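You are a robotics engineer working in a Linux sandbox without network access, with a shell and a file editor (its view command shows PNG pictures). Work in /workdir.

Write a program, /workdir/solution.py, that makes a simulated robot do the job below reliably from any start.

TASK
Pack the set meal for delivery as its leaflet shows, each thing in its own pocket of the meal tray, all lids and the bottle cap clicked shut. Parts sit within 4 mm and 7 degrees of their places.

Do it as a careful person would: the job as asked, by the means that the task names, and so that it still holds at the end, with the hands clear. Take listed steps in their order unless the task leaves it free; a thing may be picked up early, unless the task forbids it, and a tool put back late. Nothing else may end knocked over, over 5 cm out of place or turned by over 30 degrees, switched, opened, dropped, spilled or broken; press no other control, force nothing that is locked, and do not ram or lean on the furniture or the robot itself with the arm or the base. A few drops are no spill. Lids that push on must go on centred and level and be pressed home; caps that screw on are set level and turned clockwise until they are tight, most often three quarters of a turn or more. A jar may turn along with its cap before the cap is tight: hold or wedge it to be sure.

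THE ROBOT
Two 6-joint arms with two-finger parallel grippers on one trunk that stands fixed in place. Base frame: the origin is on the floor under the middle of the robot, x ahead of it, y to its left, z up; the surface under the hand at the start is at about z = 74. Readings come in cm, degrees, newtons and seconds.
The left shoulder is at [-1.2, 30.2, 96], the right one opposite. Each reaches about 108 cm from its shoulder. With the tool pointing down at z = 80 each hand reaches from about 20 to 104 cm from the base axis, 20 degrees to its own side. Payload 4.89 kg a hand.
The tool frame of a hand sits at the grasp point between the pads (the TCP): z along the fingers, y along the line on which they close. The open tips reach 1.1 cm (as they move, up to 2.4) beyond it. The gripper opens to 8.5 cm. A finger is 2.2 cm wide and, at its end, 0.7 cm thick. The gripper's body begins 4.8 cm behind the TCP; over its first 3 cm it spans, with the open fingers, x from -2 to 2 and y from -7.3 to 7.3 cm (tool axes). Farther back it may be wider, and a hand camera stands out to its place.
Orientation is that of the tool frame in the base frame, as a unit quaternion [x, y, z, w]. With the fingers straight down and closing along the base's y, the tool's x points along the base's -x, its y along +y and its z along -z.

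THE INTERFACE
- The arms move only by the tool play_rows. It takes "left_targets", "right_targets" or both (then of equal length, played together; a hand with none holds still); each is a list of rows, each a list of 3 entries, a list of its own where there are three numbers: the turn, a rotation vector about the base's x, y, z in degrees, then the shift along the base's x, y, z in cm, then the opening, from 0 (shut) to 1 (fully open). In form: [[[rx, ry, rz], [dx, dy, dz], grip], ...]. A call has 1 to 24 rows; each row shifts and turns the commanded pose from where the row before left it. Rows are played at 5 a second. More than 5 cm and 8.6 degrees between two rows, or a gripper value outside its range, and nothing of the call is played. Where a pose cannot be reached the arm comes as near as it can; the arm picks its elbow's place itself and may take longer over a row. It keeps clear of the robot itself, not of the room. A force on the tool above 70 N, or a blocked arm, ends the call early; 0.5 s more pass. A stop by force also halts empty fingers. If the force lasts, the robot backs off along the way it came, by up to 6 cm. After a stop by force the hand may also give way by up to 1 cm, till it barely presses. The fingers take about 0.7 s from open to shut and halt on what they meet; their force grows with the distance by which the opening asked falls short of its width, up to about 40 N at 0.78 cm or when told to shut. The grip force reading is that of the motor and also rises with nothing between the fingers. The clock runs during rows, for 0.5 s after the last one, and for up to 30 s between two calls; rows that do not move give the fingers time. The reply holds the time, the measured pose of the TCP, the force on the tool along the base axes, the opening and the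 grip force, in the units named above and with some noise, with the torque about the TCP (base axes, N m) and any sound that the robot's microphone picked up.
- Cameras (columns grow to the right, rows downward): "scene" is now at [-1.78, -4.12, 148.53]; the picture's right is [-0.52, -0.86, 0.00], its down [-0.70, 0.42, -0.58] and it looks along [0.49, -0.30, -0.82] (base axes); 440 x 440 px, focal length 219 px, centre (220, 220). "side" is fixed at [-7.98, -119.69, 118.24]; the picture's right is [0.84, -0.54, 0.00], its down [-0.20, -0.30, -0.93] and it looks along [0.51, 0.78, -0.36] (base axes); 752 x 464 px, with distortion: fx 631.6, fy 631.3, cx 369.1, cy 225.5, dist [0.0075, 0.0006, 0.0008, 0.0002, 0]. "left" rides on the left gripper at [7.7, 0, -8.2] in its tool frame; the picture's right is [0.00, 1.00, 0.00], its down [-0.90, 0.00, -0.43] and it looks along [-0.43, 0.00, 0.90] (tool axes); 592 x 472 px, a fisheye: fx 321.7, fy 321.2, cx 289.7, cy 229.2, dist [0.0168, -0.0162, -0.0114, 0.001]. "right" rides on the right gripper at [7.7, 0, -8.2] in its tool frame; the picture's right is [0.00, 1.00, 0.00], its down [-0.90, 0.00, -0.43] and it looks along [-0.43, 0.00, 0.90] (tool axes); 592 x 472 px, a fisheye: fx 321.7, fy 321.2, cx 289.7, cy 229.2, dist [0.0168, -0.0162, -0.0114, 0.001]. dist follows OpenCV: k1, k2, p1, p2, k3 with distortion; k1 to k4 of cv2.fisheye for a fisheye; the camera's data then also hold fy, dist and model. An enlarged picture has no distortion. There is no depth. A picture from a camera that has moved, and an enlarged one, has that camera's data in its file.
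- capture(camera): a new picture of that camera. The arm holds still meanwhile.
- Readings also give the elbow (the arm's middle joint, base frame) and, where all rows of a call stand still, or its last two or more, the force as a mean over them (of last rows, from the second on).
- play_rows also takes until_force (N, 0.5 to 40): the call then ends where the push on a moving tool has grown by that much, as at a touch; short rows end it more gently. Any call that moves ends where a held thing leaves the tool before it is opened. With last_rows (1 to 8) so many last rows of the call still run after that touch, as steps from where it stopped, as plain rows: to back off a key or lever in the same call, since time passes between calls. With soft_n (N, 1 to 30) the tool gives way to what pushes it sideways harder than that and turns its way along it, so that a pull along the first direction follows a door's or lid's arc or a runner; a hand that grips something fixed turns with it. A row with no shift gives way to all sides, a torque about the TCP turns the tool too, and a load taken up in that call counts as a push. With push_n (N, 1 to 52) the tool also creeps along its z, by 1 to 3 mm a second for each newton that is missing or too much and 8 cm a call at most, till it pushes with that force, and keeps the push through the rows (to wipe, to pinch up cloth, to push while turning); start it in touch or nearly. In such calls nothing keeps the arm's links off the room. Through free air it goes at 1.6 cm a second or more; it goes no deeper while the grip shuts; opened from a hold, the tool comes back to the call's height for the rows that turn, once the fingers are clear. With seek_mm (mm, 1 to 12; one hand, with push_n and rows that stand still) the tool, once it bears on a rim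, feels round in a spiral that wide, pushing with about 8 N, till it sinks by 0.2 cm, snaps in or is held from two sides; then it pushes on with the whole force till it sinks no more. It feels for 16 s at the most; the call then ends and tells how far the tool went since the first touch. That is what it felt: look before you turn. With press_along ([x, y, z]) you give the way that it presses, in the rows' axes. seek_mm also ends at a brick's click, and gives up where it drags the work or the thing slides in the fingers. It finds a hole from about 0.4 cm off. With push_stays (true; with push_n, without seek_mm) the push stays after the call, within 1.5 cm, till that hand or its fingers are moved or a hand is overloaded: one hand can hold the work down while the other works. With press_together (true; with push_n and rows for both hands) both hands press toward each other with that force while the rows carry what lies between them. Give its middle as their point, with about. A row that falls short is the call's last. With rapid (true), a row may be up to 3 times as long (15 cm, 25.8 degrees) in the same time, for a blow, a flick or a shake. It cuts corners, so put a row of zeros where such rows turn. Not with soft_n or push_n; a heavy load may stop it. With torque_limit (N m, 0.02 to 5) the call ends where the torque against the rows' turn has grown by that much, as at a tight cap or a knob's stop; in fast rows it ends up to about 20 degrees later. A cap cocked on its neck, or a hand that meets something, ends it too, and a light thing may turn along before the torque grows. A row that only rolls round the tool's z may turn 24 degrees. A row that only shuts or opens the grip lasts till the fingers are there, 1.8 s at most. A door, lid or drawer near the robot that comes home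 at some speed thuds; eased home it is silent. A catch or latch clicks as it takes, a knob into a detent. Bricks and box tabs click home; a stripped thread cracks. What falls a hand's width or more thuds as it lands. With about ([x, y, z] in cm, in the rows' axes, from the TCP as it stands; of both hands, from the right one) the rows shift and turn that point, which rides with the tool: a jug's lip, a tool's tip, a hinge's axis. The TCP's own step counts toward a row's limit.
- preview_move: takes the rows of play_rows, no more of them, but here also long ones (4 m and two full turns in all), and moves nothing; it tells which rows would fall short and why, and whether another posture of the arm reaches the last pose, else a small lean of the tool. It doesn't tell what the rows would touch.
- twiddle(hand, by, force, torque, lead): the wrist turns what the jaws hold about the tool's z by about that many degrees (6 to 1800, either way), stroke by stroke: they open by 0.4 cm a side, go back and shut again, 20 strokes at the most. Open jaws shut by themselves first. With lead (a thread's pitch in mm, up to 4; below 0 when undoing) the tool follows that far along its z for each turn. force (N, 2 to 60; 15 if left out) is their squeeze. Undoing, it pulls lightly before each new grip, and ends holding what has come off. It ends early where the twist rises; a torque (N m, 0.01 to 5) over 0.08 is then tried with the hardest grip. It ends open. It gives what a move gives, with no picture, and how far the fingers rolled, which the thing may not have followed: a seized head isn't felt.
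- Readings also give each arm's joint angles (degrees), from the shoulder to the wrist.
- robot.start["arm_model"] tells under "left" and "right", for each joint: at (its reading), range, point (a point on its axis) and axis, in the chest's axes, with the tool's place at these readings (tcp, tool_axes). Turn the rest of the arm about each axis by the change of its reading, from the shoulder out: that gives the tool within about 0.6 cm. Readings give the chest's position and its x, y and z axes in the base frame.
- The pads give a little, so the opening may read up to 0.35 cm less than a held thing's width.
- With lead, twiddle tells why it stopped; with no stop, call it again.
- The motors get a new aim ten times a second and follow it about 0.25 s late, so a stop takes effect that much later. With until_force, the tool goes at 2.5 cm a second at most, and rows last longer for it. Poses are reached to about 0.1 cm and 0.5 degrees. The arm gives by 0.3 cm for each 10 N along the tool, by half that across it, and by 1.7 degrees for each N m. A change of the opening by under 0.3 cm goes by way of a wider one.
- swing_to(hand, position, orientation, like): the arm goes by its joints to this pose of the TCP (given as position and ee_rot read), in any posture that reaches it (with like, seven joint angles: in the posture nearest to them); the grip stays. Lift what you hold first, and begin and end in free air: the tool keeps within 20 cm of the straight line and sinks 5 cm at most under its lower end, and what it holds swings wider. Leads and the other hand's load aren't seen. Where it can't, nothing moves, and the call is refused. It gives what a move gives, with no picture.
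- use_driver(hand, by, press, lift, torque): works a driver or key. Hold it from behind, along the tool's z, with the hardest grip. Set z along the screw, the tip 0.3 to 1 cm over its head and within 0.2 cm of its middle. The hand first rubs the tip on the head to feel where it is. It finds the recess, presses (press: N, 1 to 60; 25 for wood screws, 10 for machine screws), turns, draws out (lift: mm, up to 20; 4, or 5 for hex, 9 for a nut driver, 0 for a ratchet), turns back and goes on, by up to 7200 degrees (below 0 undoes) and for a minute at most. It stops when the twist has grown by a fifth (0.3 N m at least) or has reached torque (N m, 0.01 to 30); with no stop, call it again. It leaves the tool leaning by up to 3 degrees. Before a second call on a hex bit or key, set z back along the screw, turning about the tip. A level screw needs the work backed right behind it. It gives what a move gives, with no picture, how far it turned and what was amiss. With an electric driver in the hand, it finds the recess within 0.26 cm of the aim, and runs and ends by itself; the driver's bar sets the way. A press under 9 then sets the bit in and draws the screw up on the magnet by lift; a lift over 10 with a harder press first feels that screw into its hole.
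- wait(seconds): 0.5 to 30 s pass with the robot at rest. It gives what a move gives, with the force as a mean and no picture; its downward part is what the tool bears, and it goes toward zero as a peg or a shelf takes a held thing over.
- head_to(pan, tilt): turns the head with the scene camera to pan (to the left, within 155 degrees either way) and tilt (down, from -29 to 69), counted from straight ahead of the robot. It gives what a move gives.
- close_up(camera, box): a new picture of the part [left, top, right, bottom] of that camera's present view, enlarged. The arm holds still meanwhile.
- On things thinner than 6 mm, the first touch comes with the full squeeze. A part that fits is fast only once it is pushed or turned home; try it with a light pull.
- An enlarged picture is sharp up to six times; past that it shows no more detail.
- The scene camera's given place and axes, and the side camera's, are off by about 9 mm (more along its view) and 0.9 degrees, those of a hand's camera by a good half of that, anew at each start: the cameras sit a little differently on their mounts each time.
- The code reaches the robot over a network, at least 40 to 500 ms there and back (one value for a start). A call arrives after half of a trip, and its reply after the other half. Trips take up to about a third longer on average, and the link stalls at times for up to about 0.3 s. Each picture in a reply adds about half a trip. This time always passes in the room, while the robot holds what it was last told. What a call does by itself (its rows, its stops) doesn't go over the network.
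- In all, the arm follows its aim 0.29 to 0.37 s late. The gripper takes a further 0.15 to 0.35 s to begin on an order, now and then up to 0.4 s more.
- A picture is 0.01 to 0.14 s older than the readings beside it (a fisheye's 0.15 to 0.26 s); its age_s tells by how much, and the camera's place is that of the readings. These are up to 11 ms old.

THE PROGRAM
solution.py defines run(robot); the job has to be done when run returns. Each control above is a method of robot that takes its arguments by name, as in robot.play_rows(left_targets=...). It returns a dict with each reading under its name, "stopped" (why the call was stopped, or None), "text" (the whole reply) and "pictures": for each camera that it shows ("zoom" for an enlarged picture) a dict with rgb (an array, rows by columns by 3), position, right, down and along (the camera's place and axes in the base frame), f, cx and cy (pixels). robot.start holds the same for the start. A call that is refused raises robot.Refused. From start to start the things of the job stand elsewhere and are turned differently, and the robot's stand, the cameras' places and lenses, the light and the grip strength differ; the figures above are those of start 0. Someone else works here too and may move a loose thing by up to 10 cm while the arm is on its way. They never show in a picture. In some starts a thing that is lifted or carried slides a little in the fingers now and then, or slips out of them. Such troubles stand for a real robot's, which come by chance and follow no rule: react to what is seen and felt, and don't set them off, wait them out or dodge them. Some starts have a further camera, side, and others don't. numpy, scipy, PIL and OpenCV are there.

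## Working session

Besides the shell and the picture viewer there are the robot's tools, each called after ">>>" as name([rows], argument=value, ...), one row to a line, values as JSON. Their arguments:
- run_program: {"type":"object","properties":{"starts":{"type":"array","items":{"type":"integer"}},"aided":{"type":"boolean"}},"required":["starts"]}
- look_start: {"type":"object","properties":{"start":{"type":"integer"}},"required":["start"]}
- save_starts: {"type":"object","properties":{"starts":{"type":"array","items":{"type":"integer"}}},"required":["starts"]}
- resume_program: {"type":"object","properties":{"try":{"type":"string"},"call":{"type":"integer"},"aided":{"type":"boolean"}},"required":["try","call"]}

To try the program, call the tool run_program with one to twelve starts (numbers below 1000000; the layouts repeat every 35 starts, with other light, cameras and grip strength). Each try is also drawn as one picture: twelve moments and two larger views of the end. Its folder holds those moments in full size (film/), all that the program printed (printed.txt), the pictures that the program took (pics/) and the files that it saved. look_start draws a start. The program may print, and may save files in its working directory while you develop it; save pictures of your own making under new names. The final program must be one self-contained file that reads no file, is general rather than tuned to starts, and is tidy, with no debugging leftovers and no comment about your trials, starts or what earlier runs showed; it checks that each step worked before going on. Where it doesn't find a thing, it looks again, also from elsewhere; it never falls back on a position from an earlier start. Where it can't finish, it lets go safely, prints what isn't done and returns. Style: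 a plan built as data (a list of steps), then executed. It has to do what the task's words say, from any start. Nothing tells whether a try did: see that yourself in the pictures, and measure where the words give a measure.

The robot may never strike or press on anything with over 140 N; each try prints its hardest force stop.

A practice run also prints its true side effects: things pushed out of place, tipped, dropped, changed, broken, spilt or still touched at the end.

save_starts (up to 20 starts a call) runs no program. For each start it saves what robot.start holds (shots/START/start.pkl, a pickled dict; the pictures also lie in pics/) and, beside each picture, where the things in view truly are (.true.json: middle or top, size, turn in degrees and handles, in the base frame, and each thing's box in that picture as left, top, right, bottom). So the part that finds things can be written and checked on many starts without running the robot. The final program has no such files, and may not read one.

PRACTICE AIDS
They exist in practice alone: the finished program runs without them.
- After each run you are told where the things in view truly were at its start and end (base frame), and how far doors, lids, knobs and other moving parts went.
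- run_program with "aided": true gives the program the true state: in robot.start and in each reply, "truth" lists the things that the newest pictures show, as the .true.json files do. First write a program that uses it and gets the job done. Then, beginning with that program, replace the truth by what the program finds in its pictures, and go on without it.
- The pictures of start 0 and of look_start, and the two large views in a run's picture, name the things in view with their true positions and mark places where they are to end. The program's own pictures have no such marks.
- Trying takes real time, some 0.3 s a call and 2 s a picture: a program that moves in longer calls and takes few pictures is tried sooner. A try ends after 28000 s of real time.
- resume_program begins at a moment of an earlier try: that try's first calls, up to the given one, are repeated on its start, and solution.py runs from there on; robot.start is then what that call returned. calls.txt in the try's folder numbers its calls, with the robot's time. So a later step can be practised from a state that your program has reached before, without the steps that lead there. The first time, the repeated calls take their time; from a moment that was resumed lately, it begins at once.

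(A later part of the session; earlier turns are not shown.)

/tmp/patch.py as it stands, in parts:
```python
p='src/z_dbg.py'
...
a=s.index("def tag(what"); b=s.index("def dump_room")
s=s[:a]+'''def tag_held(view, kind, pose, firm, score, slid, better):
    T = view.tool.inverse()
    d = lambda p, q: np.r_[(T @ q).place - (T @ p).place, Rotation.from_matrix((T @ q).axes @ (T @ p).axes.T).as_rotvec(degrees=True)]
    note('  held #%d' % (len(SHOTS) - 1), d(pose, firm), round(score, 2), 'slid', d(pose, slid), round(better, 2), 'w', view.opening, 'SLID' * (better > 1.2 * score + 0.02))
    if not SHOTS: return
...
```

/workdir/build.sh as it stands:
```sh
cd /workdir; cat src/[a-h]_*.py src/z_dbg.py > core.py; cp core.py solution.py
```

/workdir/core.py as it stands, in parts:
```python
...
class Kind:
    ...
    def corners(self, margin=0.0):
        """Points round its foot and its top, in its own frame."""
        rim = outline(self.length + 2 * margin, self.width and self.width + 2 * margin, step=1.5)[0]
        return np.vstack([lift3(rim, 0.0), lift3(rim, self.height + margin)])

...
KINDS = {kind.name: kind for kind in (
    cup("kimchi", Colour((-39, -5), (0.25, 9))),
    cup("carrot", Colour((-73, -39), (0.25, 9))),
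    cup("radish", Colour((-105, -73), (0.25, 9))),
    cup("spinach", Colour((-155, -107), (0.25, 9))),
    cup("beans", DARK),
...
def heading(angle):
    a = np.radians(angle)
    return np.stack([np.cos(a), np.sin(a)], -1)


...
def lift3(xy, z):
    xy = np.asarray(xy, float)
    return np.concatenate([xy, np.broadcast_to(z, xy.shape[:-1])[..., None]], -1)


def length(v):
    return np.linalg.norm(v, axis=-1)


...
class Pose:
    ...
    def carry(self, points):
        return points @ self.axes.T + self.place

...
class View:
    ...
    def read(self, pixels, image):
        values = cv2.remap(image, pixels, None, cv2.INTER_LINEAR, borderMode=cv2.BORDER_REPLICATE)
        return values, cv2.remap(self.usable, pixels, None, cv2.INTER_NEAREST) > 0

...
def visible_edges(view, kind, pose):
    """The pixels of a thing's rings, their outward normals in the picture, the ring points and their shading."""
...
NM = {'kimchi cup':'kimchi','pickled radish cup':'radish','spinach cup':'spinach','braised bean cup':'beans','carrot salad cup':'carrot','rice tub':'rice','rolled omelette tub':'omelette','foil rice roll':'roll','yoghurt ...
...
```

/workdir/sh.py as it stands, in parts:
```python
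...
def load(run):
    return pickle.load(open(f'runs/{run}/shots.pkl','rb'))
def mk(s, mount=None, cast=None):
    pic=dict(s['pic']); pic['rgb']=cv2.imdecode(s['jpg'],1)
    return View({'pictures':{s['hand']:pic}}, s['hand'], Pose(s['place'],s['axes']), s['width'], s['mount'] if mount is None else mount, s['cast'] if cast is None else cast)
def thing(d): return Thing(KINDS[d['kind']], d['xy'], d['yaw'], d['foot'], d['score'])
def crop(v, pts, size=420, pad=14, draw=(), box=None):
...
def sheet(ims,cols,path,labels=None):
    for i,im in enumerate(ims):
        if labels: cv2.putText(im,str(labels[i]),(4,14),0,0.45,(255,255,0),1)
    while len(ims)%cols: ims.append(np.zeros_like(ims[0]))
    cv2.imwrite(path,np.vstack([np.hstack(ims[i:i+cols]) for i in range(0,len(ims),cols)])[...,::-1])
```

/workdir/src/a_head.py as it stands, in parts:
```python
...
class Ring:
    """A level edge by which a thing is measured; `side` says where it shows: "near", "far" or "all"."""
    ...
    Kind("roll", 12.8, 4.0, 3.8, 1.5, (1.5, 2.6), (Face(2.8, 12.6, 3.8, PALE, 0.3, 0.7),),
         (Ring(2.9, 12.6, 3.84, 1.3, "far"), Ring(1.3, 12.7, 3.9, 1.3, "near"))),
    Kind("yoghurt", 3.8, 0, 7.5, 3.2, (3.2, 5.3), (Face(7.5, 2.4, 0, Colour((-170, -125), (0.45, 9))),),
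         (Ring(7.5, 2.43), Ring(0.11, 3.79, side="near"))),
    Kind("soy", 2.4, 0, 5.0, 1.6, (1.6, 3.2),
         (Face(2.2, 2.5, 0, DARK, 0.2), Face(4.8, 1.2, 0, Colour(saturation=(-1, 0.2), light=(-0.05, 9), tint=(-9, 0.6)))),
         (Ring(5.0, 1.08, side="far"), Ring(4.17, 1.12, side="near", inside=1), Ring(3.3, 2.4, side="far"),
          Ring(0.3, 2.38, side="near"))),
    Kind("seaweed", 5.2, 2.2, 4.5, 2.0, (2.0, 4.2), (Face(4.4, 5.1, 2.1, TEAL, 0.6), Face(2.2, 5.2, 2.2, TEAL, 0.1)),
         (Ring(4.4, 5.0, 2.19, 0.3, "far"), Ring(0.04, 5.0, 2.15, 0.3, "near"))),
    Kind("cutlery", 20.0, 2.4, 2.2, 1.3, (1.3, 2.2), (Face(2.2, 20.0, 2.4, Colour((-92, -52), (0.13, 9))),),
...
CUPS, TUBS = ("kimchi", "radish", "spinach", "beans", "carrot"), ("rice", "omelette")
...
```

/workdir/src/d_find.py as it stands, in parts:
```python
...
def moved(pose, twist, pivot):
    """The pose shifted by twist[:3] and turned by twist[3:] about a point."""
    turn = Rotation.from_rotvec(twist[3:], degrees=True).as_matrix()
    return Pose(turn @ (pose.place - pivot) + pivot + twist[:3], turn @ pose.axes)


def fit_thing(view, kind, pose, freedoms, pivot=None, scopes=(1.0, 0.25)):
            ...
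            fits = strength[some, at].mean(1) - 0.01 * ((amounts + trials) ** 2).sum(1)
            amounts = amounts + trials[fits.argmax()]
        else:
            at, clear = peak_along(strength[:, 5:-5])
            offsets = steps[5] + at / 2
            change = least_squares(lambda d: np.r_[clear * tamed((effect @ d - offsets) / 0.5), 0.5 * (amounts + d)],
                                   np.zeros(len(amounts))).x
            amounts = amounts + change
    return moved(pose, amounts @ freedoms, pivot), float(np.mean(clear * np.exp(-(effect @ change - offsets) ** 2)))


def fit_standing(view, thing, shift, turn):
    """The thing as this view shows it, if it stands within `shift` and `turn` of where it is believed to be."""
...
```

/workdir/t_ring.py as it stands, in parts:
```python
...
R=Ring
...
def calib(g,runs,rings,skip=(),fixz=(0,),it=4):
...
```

View /tmp/a.png

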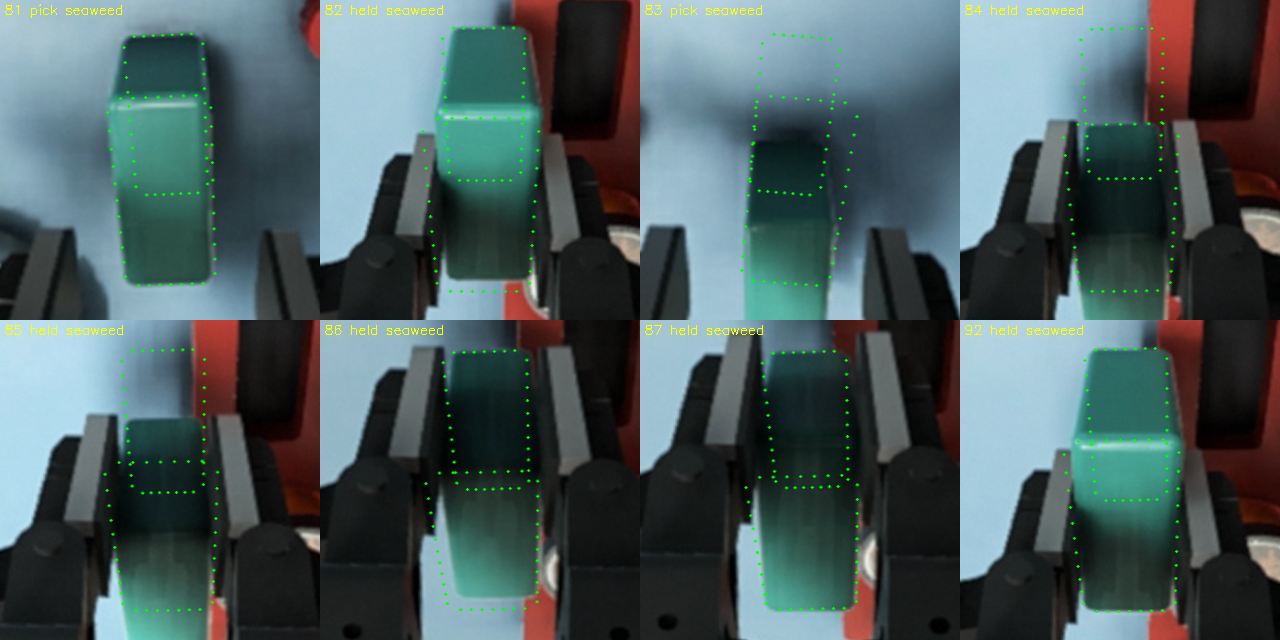

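```bash
cd /workdir; cat > t_slides.py <<'E'
import sys,glob; from sh import *
for run in sys.argv[1:]:
    S=load(run)['shots']
    for i,s in enumerate(S):
        for t in s['tags']:
            if t[0]!='held': continue
            k=KINDS[t[1]]; p=Pose(*t[2])
            for u in s['truth'] or []:
                if NM.get(u['name'])==k.name and length(np.array(u['centre'])-p.place)<6:
                    d=(np.array(u['centre'])-p.carry(np.array([0,0,k.height/2])))@s['axes']
                    if length(d)>0.25 or u['tilt']>1: print(run,i,k.name,d,u['tilt'])
E
OPENBLAS_NUM_THREADS=1 python t_slides.py 014_start1 014_start4 014_start9 014_start11 014_start16 014_start19 012_start1 012_start13; python - <<'E'
import pickle
d=pickle.load(open('/workdir/runs/014_start16/shots.pkl','rb'))
print(d['shots'][82]['truth'][0])
E
```

```text
014_start4 52 rice [ 0.08 -0.   -0.53] 1
014_start4 64 roll [0.25 0.05 0.01] 0
014_start4 80 cutlery [-0.12 -0.05  0.32] 0
014_start11 64 roll [ 0.31 -0.01  0.  ] 0
014_start11 71 soy [0.02 0.02 0.32] 0
014_start11 72 soy [ 0.37  0.09 -0.12] 9
014_start16 55 rice [-0.74 -0.02  0.03] 0
014_start16 59 omelette [ 0.12  0.02 -0.43] 1
014_start16 82 seaweed [0.08 0.04 0.54] 1
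014_start16 84 seaweed [-3.07  0.11 -0.02] 0
014_start16 85 seaweed [-1.47  0.12 -0.17] 2
014_start16 86 seaweed [-0.25  0.12  0.49] 2
014_start16 87 seaweed [-0.11  0.14 -0.02] 11
014_start16 88 seaweed [0.4  0.02 0.02] 10
014_start16 89 seaweed [ 0.34  0.17 -0.1 ] 13
014_start16 90 seaweed [ 0.45  0.11 -0.05] 14
012_start1 64 roll [ 0.3  -0.    0.08] 0
{'name': 'meal tray', 'centre': [68.7, -1.6, 74.8], 'size': [30.0, 25.3, 1.6], 'yaw': -45.0, 'tilt': 0, 'foot_top_z': [74.0, 75.6]}
```

```bash
cd /workdir; cat t_ring.py | head -70; cat t_fit.py | head -40
```

```text
from sh import *
np.set_printoptions(precision=2,suppress=True,linewidth=200)
R=Ring
def cupr(): return (R(3.8,5.1,inside=1),R(3.8,4.8,inside=-1),R(3.3,5.0,side='near',inside=1),R(0,4.2,side='near'))
def tubr(): return (R(3.8,10,5.2,0.6,inside=1),R(3.8,9.72,4.92,0.5,inside=-1),R(0,8.4,4.3,0.6,side='near'))
def lidr(l,w): return (R(1.0,l,w,0.1,'far'),R(0.8,l,w,0.1,'near',1),R(0.0,l-0.15,w and w-0.15,0.2,'near',-1),R(0.85,l-0.2,w and w-0.2,0.2,'far',-1),R(0.0,l-0.45,w and w-0.45,0.2,'far',1))
M={'cup':cupr(),'tub':tubr(),'cup lid':lidr(5.7,0),'tub lid':lidr(10.7,5.9),
 'roll':(R(2.9,12.6,3.8,1.3,'far'),R(0.9,12.6,3.8,1.3,'near')),
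 'yoghurt':(R(7.5,2.4),R(0.05,3.7,side='near')),
 'soy':(R(5.0,1.1,side='far'),R(4.0,1.1,side='near',inside=1),R(3.1,2.4,side='far'),R(0.05,2.35,side='near')),
 'seaweed':(R(4.4,5.15,2.15,0.3,'far'),R(0.1,5.15,2.15,0.3,'near')),
 'cutlery':(R(2.15,20,2.4,0.3,'far'),R(0.05,20,2.4,0.3,'near'),R(2.15,20,2.4,0.3,'near',1)),
 'cap':(R(1.3,1.8,side='far'),R(1.3,1.8,side='near',inside=1),R(0.0,1.8,side='near'))}
def group(n): return 'cup' if n in CUPS else 'tub' if n in TUBS else n
def gather(runs,g):
    out=[]
    for run in runs:
        S=load(run)['shots']
        for i,s in enumerate(S):
            for t in s['tags']:
                if t[0]=='held': name,pose=t[1],Pose(*t[2])
                elif t[0] in('pick','placed') and t[2]['score']>0.3: name,pose=t[2]['kind'],thing(t[2]).pose
                else: continue
                if group(name)==g: out.append((f'{run}#{i}{t[0]}',mk(s),KINDS[name],pose))
    return out
def edges(v,k,ring,pose,w=2.0):
    try: px,ac,pts,shd=visible_edges(v,replace(k,rings=(ring,)),pose)
    except cv2.error: return None
    if len(px)==0: return None
    steps=np.arange(-w-2.5,w+2.6,0.5); st=edge_strength(v,px,ac,shd,steps)
    at,clear=peak_along(st[:,5:-5]); off=steps[5]+at/2
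    return px+ac*off[:,None],ac,pts,clear
def calib(g,runs,rings,skip=(),fixz=(0,),it=4):
    data=[d for d in gather(runs,g) if not any(x in d[0] for x in skip)]
    rings=list(rings)
    for _ in range(it):
        A=[];b=[];W=[];info=[]
        n=len(rings); N=3*n+3*len(data)
        for j,(lab,v,k,pose) in enumerate(data):
            use=[r for r in rings if not('placed' in lab and r.z<1.2 and not k.sink)]
            k=replace(k,rings=tuple(use))
            fr=[(0.3,0,0,0,0,0),(0,0.3,0,0,0,0)]+[(0,0,0,0,0,2)]*bool(k.width)
            pose,share=fit_thing(v,k,pose,fr); data[j]=(lab,v,k,pose)
            for ri,r in enumerate(rings):
                if r not in use: continue
                e=edges(v,k,r,pose)
                if e is None: continue
                q,ac,pts,clear=e
                f=lambda P:((v.project(P)-q)*ac).sum(1)
                f0=f(pose.carry(pts)); J=np.zeros((len(q),N))
                J[:,3*ri]=(f(pose.carry(pts+(0,0,0.01)))-f0)*100
                if r.width:
                    isl=np.isclose(np.abs(pts[:,0]),r.length/2)
                    J[:,3*ri+1]=(f(pose.carry(pts+np.outer(np.sign(pts[:,0])*isl,(0.005,0,0))))-f0)*100
                    J[:,3*ri+2]=(f(pose.carry(pts+np.outer(np.sign(pts[:,1])*~isl,(0,0.005,0))))-f0)*100
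                else: J[:,3*ri+1]=(f(pose.carry(pts*(1+0.01/r.length,1+0.01/r.length,1)))-f0)*100
                for c,tw in enumerate([(0.01,0,0,0,0,0),(0,0.01,0,0,0,0),(0,0,0,0,0,0.01)]):
                    J[:,3*n+3*j+c]=(f(moved(pose,np.array(tw),pose.place).carry(pts))-f0)*100
                A.append(J);b.append(-f0);W.append(clear);info.append(np.c_[np.full(len(q),ri),np.full(len(q),j)])
        A=np.vstack(A);b=np.concatenate(b);W=np.concatenate(W);info=np.vstack(info)
        pri=np.r_[np.tile([5,5,5],n),np.full(3*len(data),0.3)].astype(float)
        for z in fixz: pri[3*z]=1e4
        w=W.copy()
        for _ in range(8):
            x=np.linalg.solve((A*w[:,None]**2).T@A+np.diag(pri**2),(A*w[:,None]**2).T@b)
            res=A@x-b; w=W/np.sqrt(1+(res/0.5)**2)
        rings=[replace(r,z=round(r.z+x[3*i],3),length=round(r.length+x[3*i+1],3),width=r.width and round(r.width+x[3*i+2],3)) for i,r in enumerate(rings)]
    print('==',g,len(data))
    for i,r in enumerate(rings):
        m=info[:,0]==i; ok=(W[m]>0.2)&(np.abs(res[m])<1.2)
from sh import *
import core, time
for run in sys.argv[1:]:
    S=load(run)['shots']
    for i,s in enumerate(S):
        for t in s['tags']:
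            v=mk(s); core.LOG.clear()
            if t[0]=='held':
                t0=time.time(); fit_held(v,KINDS[t[1]],Pose(*t[2])); print(i,t[1],core.LOG[0][10:],'%.2fs'%(time.time()-t0))
            elif t[0] in ('pick','placed'):
                th=thing(t[1]); f=fit_standing(v,th,1.0 if t[0]=='pick' else 0.6,8.0); ex=''
                if t[0]=='placed' and 'lid' in th.kind.name:
                    under=replace(th,kind=KINDS['rice' if th.kind.width else 'kimchi'],foot=74.4); u=fit_standing(v,under,0.6,4)
                    ex=f"under-lid (tool) {lift3(u.xy-f.xy,0)@v.tool.axes} {u.yaw-f.yaw:.2f} {u.score:.2f}"
                print(i,t[0],th.kind.name,f.xy-th.xy,round(f.yaw-th.yaw,2),'%.2f'%f.score,ex)
```

```bash
cd /workdir; sed -n '70,100p' t_ring.py; OPENBLAS_NUM_THREADS=1 python - <<'E'
from sh import *
ims=[];lab=[]
for name in ('soy','roll','seaweed'):
  for run in ('014_start4','014_start11','014_start16','014_start19'):
    S=load(run)['shots']; got=set()
    for i,s in enumerate(S):
        for t in s['tags']:
            n=t[1] if t[0]=='held' else t[2]['kind']
            if n!=name or t[0] in got or t[0] not in('held','pick'): continue
            got.add(t[0]); k=KINDS[n]; p=Pose(*t[3]) if t[0]=='held' else thing(t[2]).pose; v=mk(s)
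            ims.append(crop(v,p.carry(k.corners()),(200,330),pad=8,draw=[(p.carry(visible_edges(v,k,p)[2][::3]),(255,255,0))])); lab.append(f'{run[9:]}#{i}{t[0]}')
sheet(ims,8,'/tmp/a.png',lab)
E
```

```text
        m=info[:,0]==i; ok=(W[m]>0.2)&(np.abs(res[m])<1.2)
        print('  ',float(r.z),float(r.length),float(r.width),r.side,r.inside,'agree %.2f rms %.2f clear %.2f'%(ok.mean(),res[m][ok].std(),np.median(W[m])))
    return rings,data
if __name__=='__main__':
    runs=['012_start1','012_start13']; out={}
    for g in sys.argv[1:] or M:
        skip=['start1#59','start13#54','start13#57']
        rings,data=calib(g,runs,M[g],skip); out[g]=rings
        ims=[crop(v,p.carry(k.corners()),300,8,draw=[(ringpts(replace(k,rings=rings),p,0.5),(0,255,0))]) for lab,v,k,p in data[:3]+data[-3:]]
        sheet(ims,6,f'/tmp/r_{g}.png')
    pickle.dump((out),open('rings.pkl','wb'))
```

View /tmp/a.png

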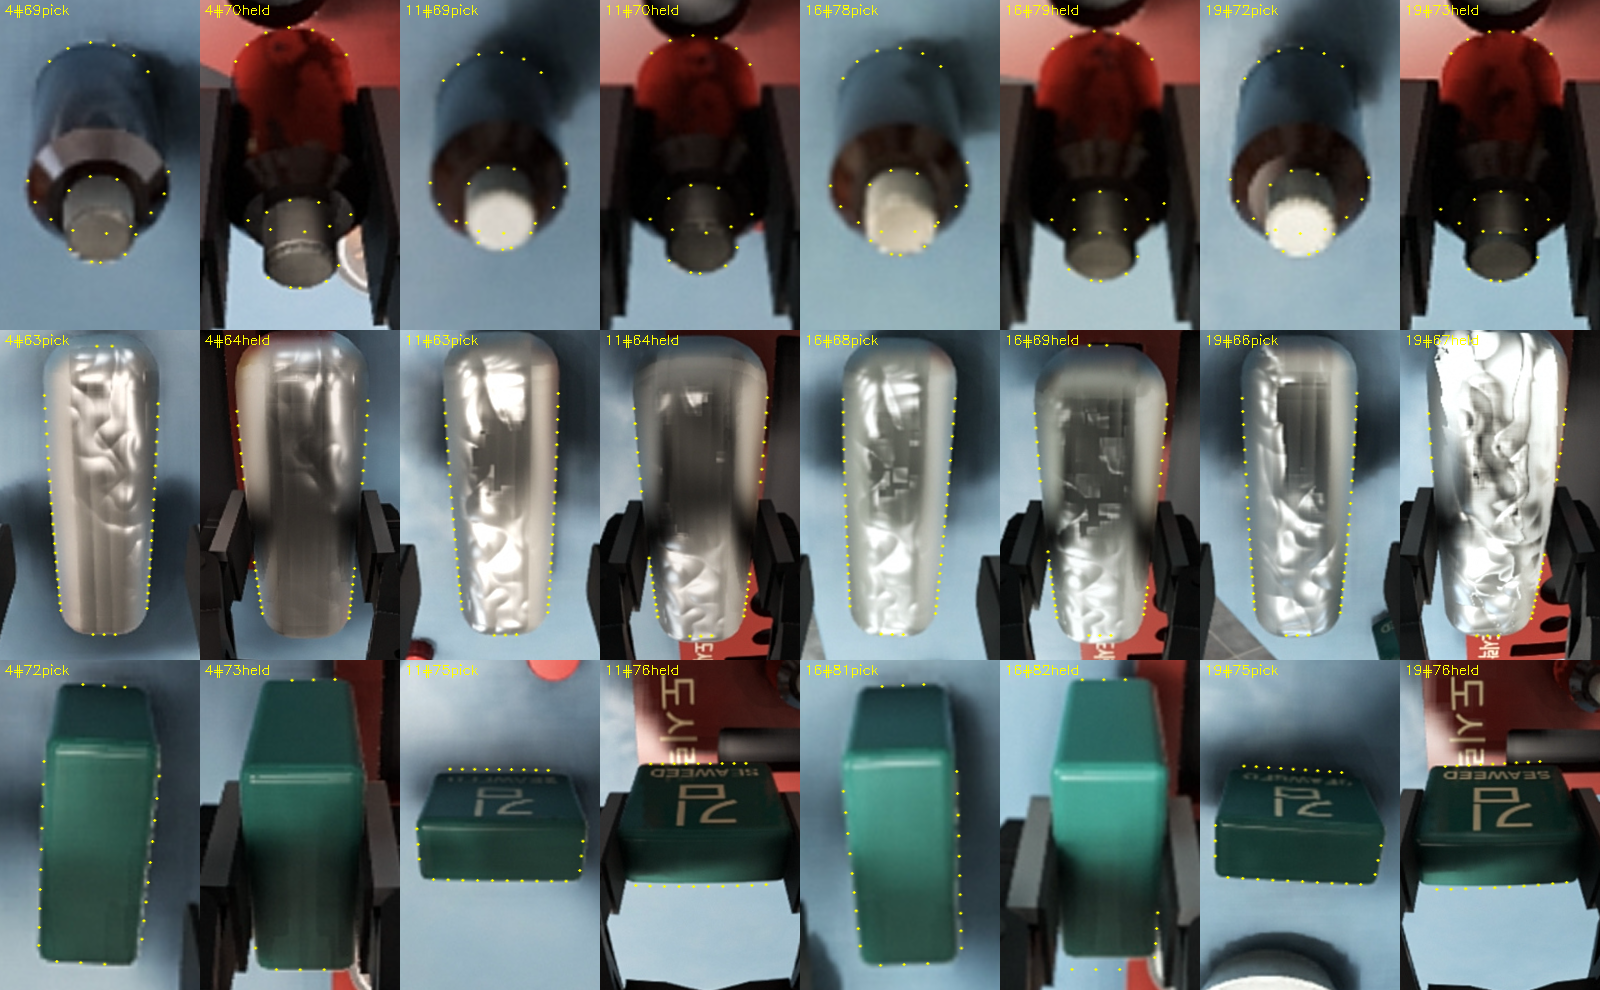

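```bash
cd /workdir; cat > t_ring2.py <<'E'
from t_ring import *
runs=['012_start1','012_start13','014_start1','014_start4','014_start9','014_start11','014_start16','014_start19']
skip=['012_start1#59','012_start13#54','012_start13#57','014_start4#52','014_start4#80','014_start11#71','014_start11#72','014_start16#55','014_start16#56','014_start16#59','014_start4#58','014_start4#61']+['014_start16#%d'%i for i in range(82,91)]+['placed']
K={'seaweed':(R(4.4,5.0,2.19,0.3,'far'),R(0.04,5.0,2.15,0.3,'near'),R(4.3,5.1,2.2,0.3,'near',1)),
   'tub lid':KINDS['tub lid'].rings,'roll':KINDS['roll'].rings,'soy':KINDS['soy'].rings+(R(5.0,1.08,side='near'),R(3.3,2.4,side='near')),'cutlery':KINDS['cutlery'].rings,'cap':KINDS['cap'].rings,'yoghurt':KINDS['yoghurt'].rings}
for g in sys.argv[1:]:
    calib(g,runs,K[g],skip,fixz=())
E
OPENBLAS_NUM_THREADS=1 python t_ring2.py seaweed roll soy cutlery & OPENBLAS_NUM_THREADS=1 python t_ring2.py "tub lid" cap yoghurt > /tmp/o2; wait; cat /tmp/o2
```

```text
== seaweed 13
   4.412 5.05 2.151 far 0 agree 0.85 rms 0.34 clear 0.78
   0.201 5.033 1.988 near 0 agree 0.73 rms 0.24 clear 0.72
   4.235 5.014 1.974 near 1 agree 0.54 rms 0.50 clear 0.26
== roll 14
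   2.739 12.824 3.903 far 0 agree 0.96 rms 0.26 clear 0.71
   1.222 12.921 3.9 near 0 agree 0.80 rms 0.47 clear 0.54
== soy 13
   4.818 1.079 0.0 far 0 agree 0.98 rms 0.35 clear 0.85
   3.945 1.126 0.0 near 1 agree 0.92 rms 0.27 clear 0.63
   3.431 2.4 0.0 far 0 agree 0.33 rms 0.33 clear 0.00
   0.006 2.426 0.0 near 0 agree 0.83 rms 0.38 clear 0.69
   4.838 1.118 0.0 near 0 agree 0.57 rms 0.57 clear 0.60
   3.475 2.424 0.0 near 0 agree 0.67 rms 0.34 clear 0.40
== cutlery 13
   2.126 19.92 2.353 all 0 agree 0.98 rms 0.27 clear 0.78
== tub lid 26
   1.009 10.68 5.863 far 0 agree 0.73 rms 0.33 clear 0.72
   0.797 10.648 5.716 far -1 agree 0.78 rms 0.34 clear 0.55
   0.753 10.585 5.88 near 1 agree 1.00 rms 0.17 clear 0.80
   0.036 10.64 5.82 near -1 agree 0.78 rms 0.26 clear 0.58
== cap 12
   1.317 1.704 0.0 far 0 agree 0.99 rms 0.21 clear 0.81
   1.307 1.676 0.0 near 1 agree 0.76 rms 0.36 clear 0.53
   -0.039 1.703 0.0 near 0 agree 0.94 rms 0.33 clear 0.61
== yoghurt 14
   7.543 2.411 0.0 all 0 agree 0.97 rms 0.27 clear 0.80
   0.186 3.776 0.0 near 0 agree 0.89 rms 0.39 clear 0.66
```

```bash
cd /workdir; python - <<'E'
import re
p='src/a_head.py'; s=open(p).read()
s=s.replace('''(Ring(2.9, 12.6, 3.84, 1.3, "far"), Ring(1.3, 12.7, 3.9, 1.3, "near"))''','''(Ring(2.74, 12.82, 3.9, 1.3, "far"), Ring(1.22, 12.92, 3.9, 1.3, "near"))''')
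s=s.replace('''(Ring(5.0, 1.08, side="far"), Ring(4.17, 1.12, side="near", inside=1), Ring(3.3, 2.4, side="far"),
          Ring(0.3, 2.38, side="near"))''','''(Ring(4.83, 1.09), Ring(3.95, 1.13, side="near", inside=1), Ring(3.45, 2.41), Ring(0.0, 2.42, side="near"))''')
s=s.replace('''(Ring(4.4, 5.0, 2.19, 0.3, "far"), Ring(0.04, 5.0, 2.15, 0.3, "near"))''','''(Ring(4.41, 5.05, 2.15, 0.3, "far"), Ring(0.2, 5.03, 1.99, 0.3, "near"))''')
s=s.replace('''(Ring(7.5, 2.43), Ring(0.11, 3.79, side="near"))''','''(Ring(7.52, 2.42), Ring(0.16, 3.78, side="near"))''')
open(p,'w').write(s)
p='src/d_find.py'; s=open(p).read()
s=s.replace('''    return moved(pose, amounts @ freedoms, pivot), float(np.mean(clear * np.exp(-(effect @ change - offsets) ** 2)))''','''    agreement, upright = clear * np.exp(-(effect @ change - offsets) ** 2), np.abs(across[:, 0]) > 0.7
    shares = [agreement[part].mean() for part in (upright, ~upright) if part.sum() > 3]
    return moved(pose, amounts @ freedoms, pivot), float(np.prod(shares) ** (1 / len(shares)))''')
open(p,'w').write(s)
E
sh build.sh
cat > t_bias.py <<'E'
from sh import *
import collections
runs=sys.argv[1:] or ['012_start1','012_start13','014_start1','014_start4','014_start9','014_start11','014_start16','014_start19']
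B=collections.defaultdict(list); P=collections.defaultdict(list); A=collections.defaultdict(list)
g=lambda n:'cup' if n in CUPS else 'tub' if n in TUBS else n
rng=np.random.default_rng(0)
for run in runs:
    S=load(run)['shots']
    for i,s in enumerate(S):
        for t in s['tags']:
            if t[0]!='pick' or t[2]['score']<0.2: continue
            v=mk(s); th=thing(t[1]); f=fit_standing(v,th,1.0,8.0); P[g(th.kind.name)].append(f.score)
            for u in s['truth'] or []:
                if NM.get(u['name'])==th.kind.name and length(np.array(u['centre'][:2])-f.xy)<1.5:
                    B[g(th.kind.name)].append((lift3(np.array(u['centre'][:2])-f.xy,0)@s['axes'])[:2])
            for a in (0,180,rng.uniform(0,360)):
                w=replace(f,xy=f.xy+rng.uniform(1.8,3.5)*heading(f.yaw+a if f.kind.width else rng.uniform(0,360)))
                e=fit_standing(v,w,1.0,8.0)
                if length(e.xy-f.xy)>0.3: A[g(th.kind.name)].append(e.score)
for k in P: print(k,len(P[k]),'bias',np.mean(B[k],0) if B[k] else '',np.std(B[k],0) if B[k] else '','present',np.sort(P[k])[:4],'med %.2f'%np.median(P[k]),'displaced',np.sort(A[k])[-5:])
E
OPENBLAS_NUM_THREADS=1 python t_bias.py
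```

```text
cup 40 bias [0.03 0.01] [0.08 0.05] present [0.53 0.54 0.56 0.58] med 0.62 displaced [0.11 0.11 0.11 0.11 0.12]
cup lid 40 bias [ 0. -0.] [0.07 0.05] present [0.3  0.32 0.35 0.36] med 0.45 displaced [0.1  0.1  0.1  0.1  0.15]
tub 17 bias [-0.02 -0.07] [0.21 0.11] present [0.42 0.53 0.53 0.59] med 0.67 displaced [0.35 0.35 0.35 0.38 0.59]
tub lid 15 bias   present [0.25 0.27 0.34 0.4 ] med 0.43 displaced [0.23 0.23 0.28 0.33 0.34]
roll 7 bias [ 0.2  -0.07] [0.25 0.08] present [0.44 0.56 0.59 0.61] med 0.61 displaced [0.31 0.36 0.42 0.42 0.52]
yoghurt 8 bias [ 0.04 -0.01] [0.06 0.04] present [0.58 0.59 0.64 0.65] med 0.65 displaced [0.16 0.19 0.2  0.2  0.3 ]
soy 6 bias [0.05 0.01] [0.04 0.05] present [0.51 0.52 0.52 0.53] med 0.53 displaced [0.11 0.11 0.15 0.16 0.17]
seaweed 8 bias [ 0.   -0.02] [0.08 0.08] present [0.29 0.41 0.54 0.59] med 0.60 displaced [0.3  0.33 0.33 0.56 0.56]
cap 7 bias   present [0.06 0.6  0.6  0.61] med 0.61 displaced [0.11 0.12 0.12 0.15 0.15]
cutlery 7 bias [-0.05 -0.02] [0.09 0.07] present [0.7  0.71 0.72 0.74] med 0.74 displaced [0.45 0.46 0.48 0.49 0.55]
```

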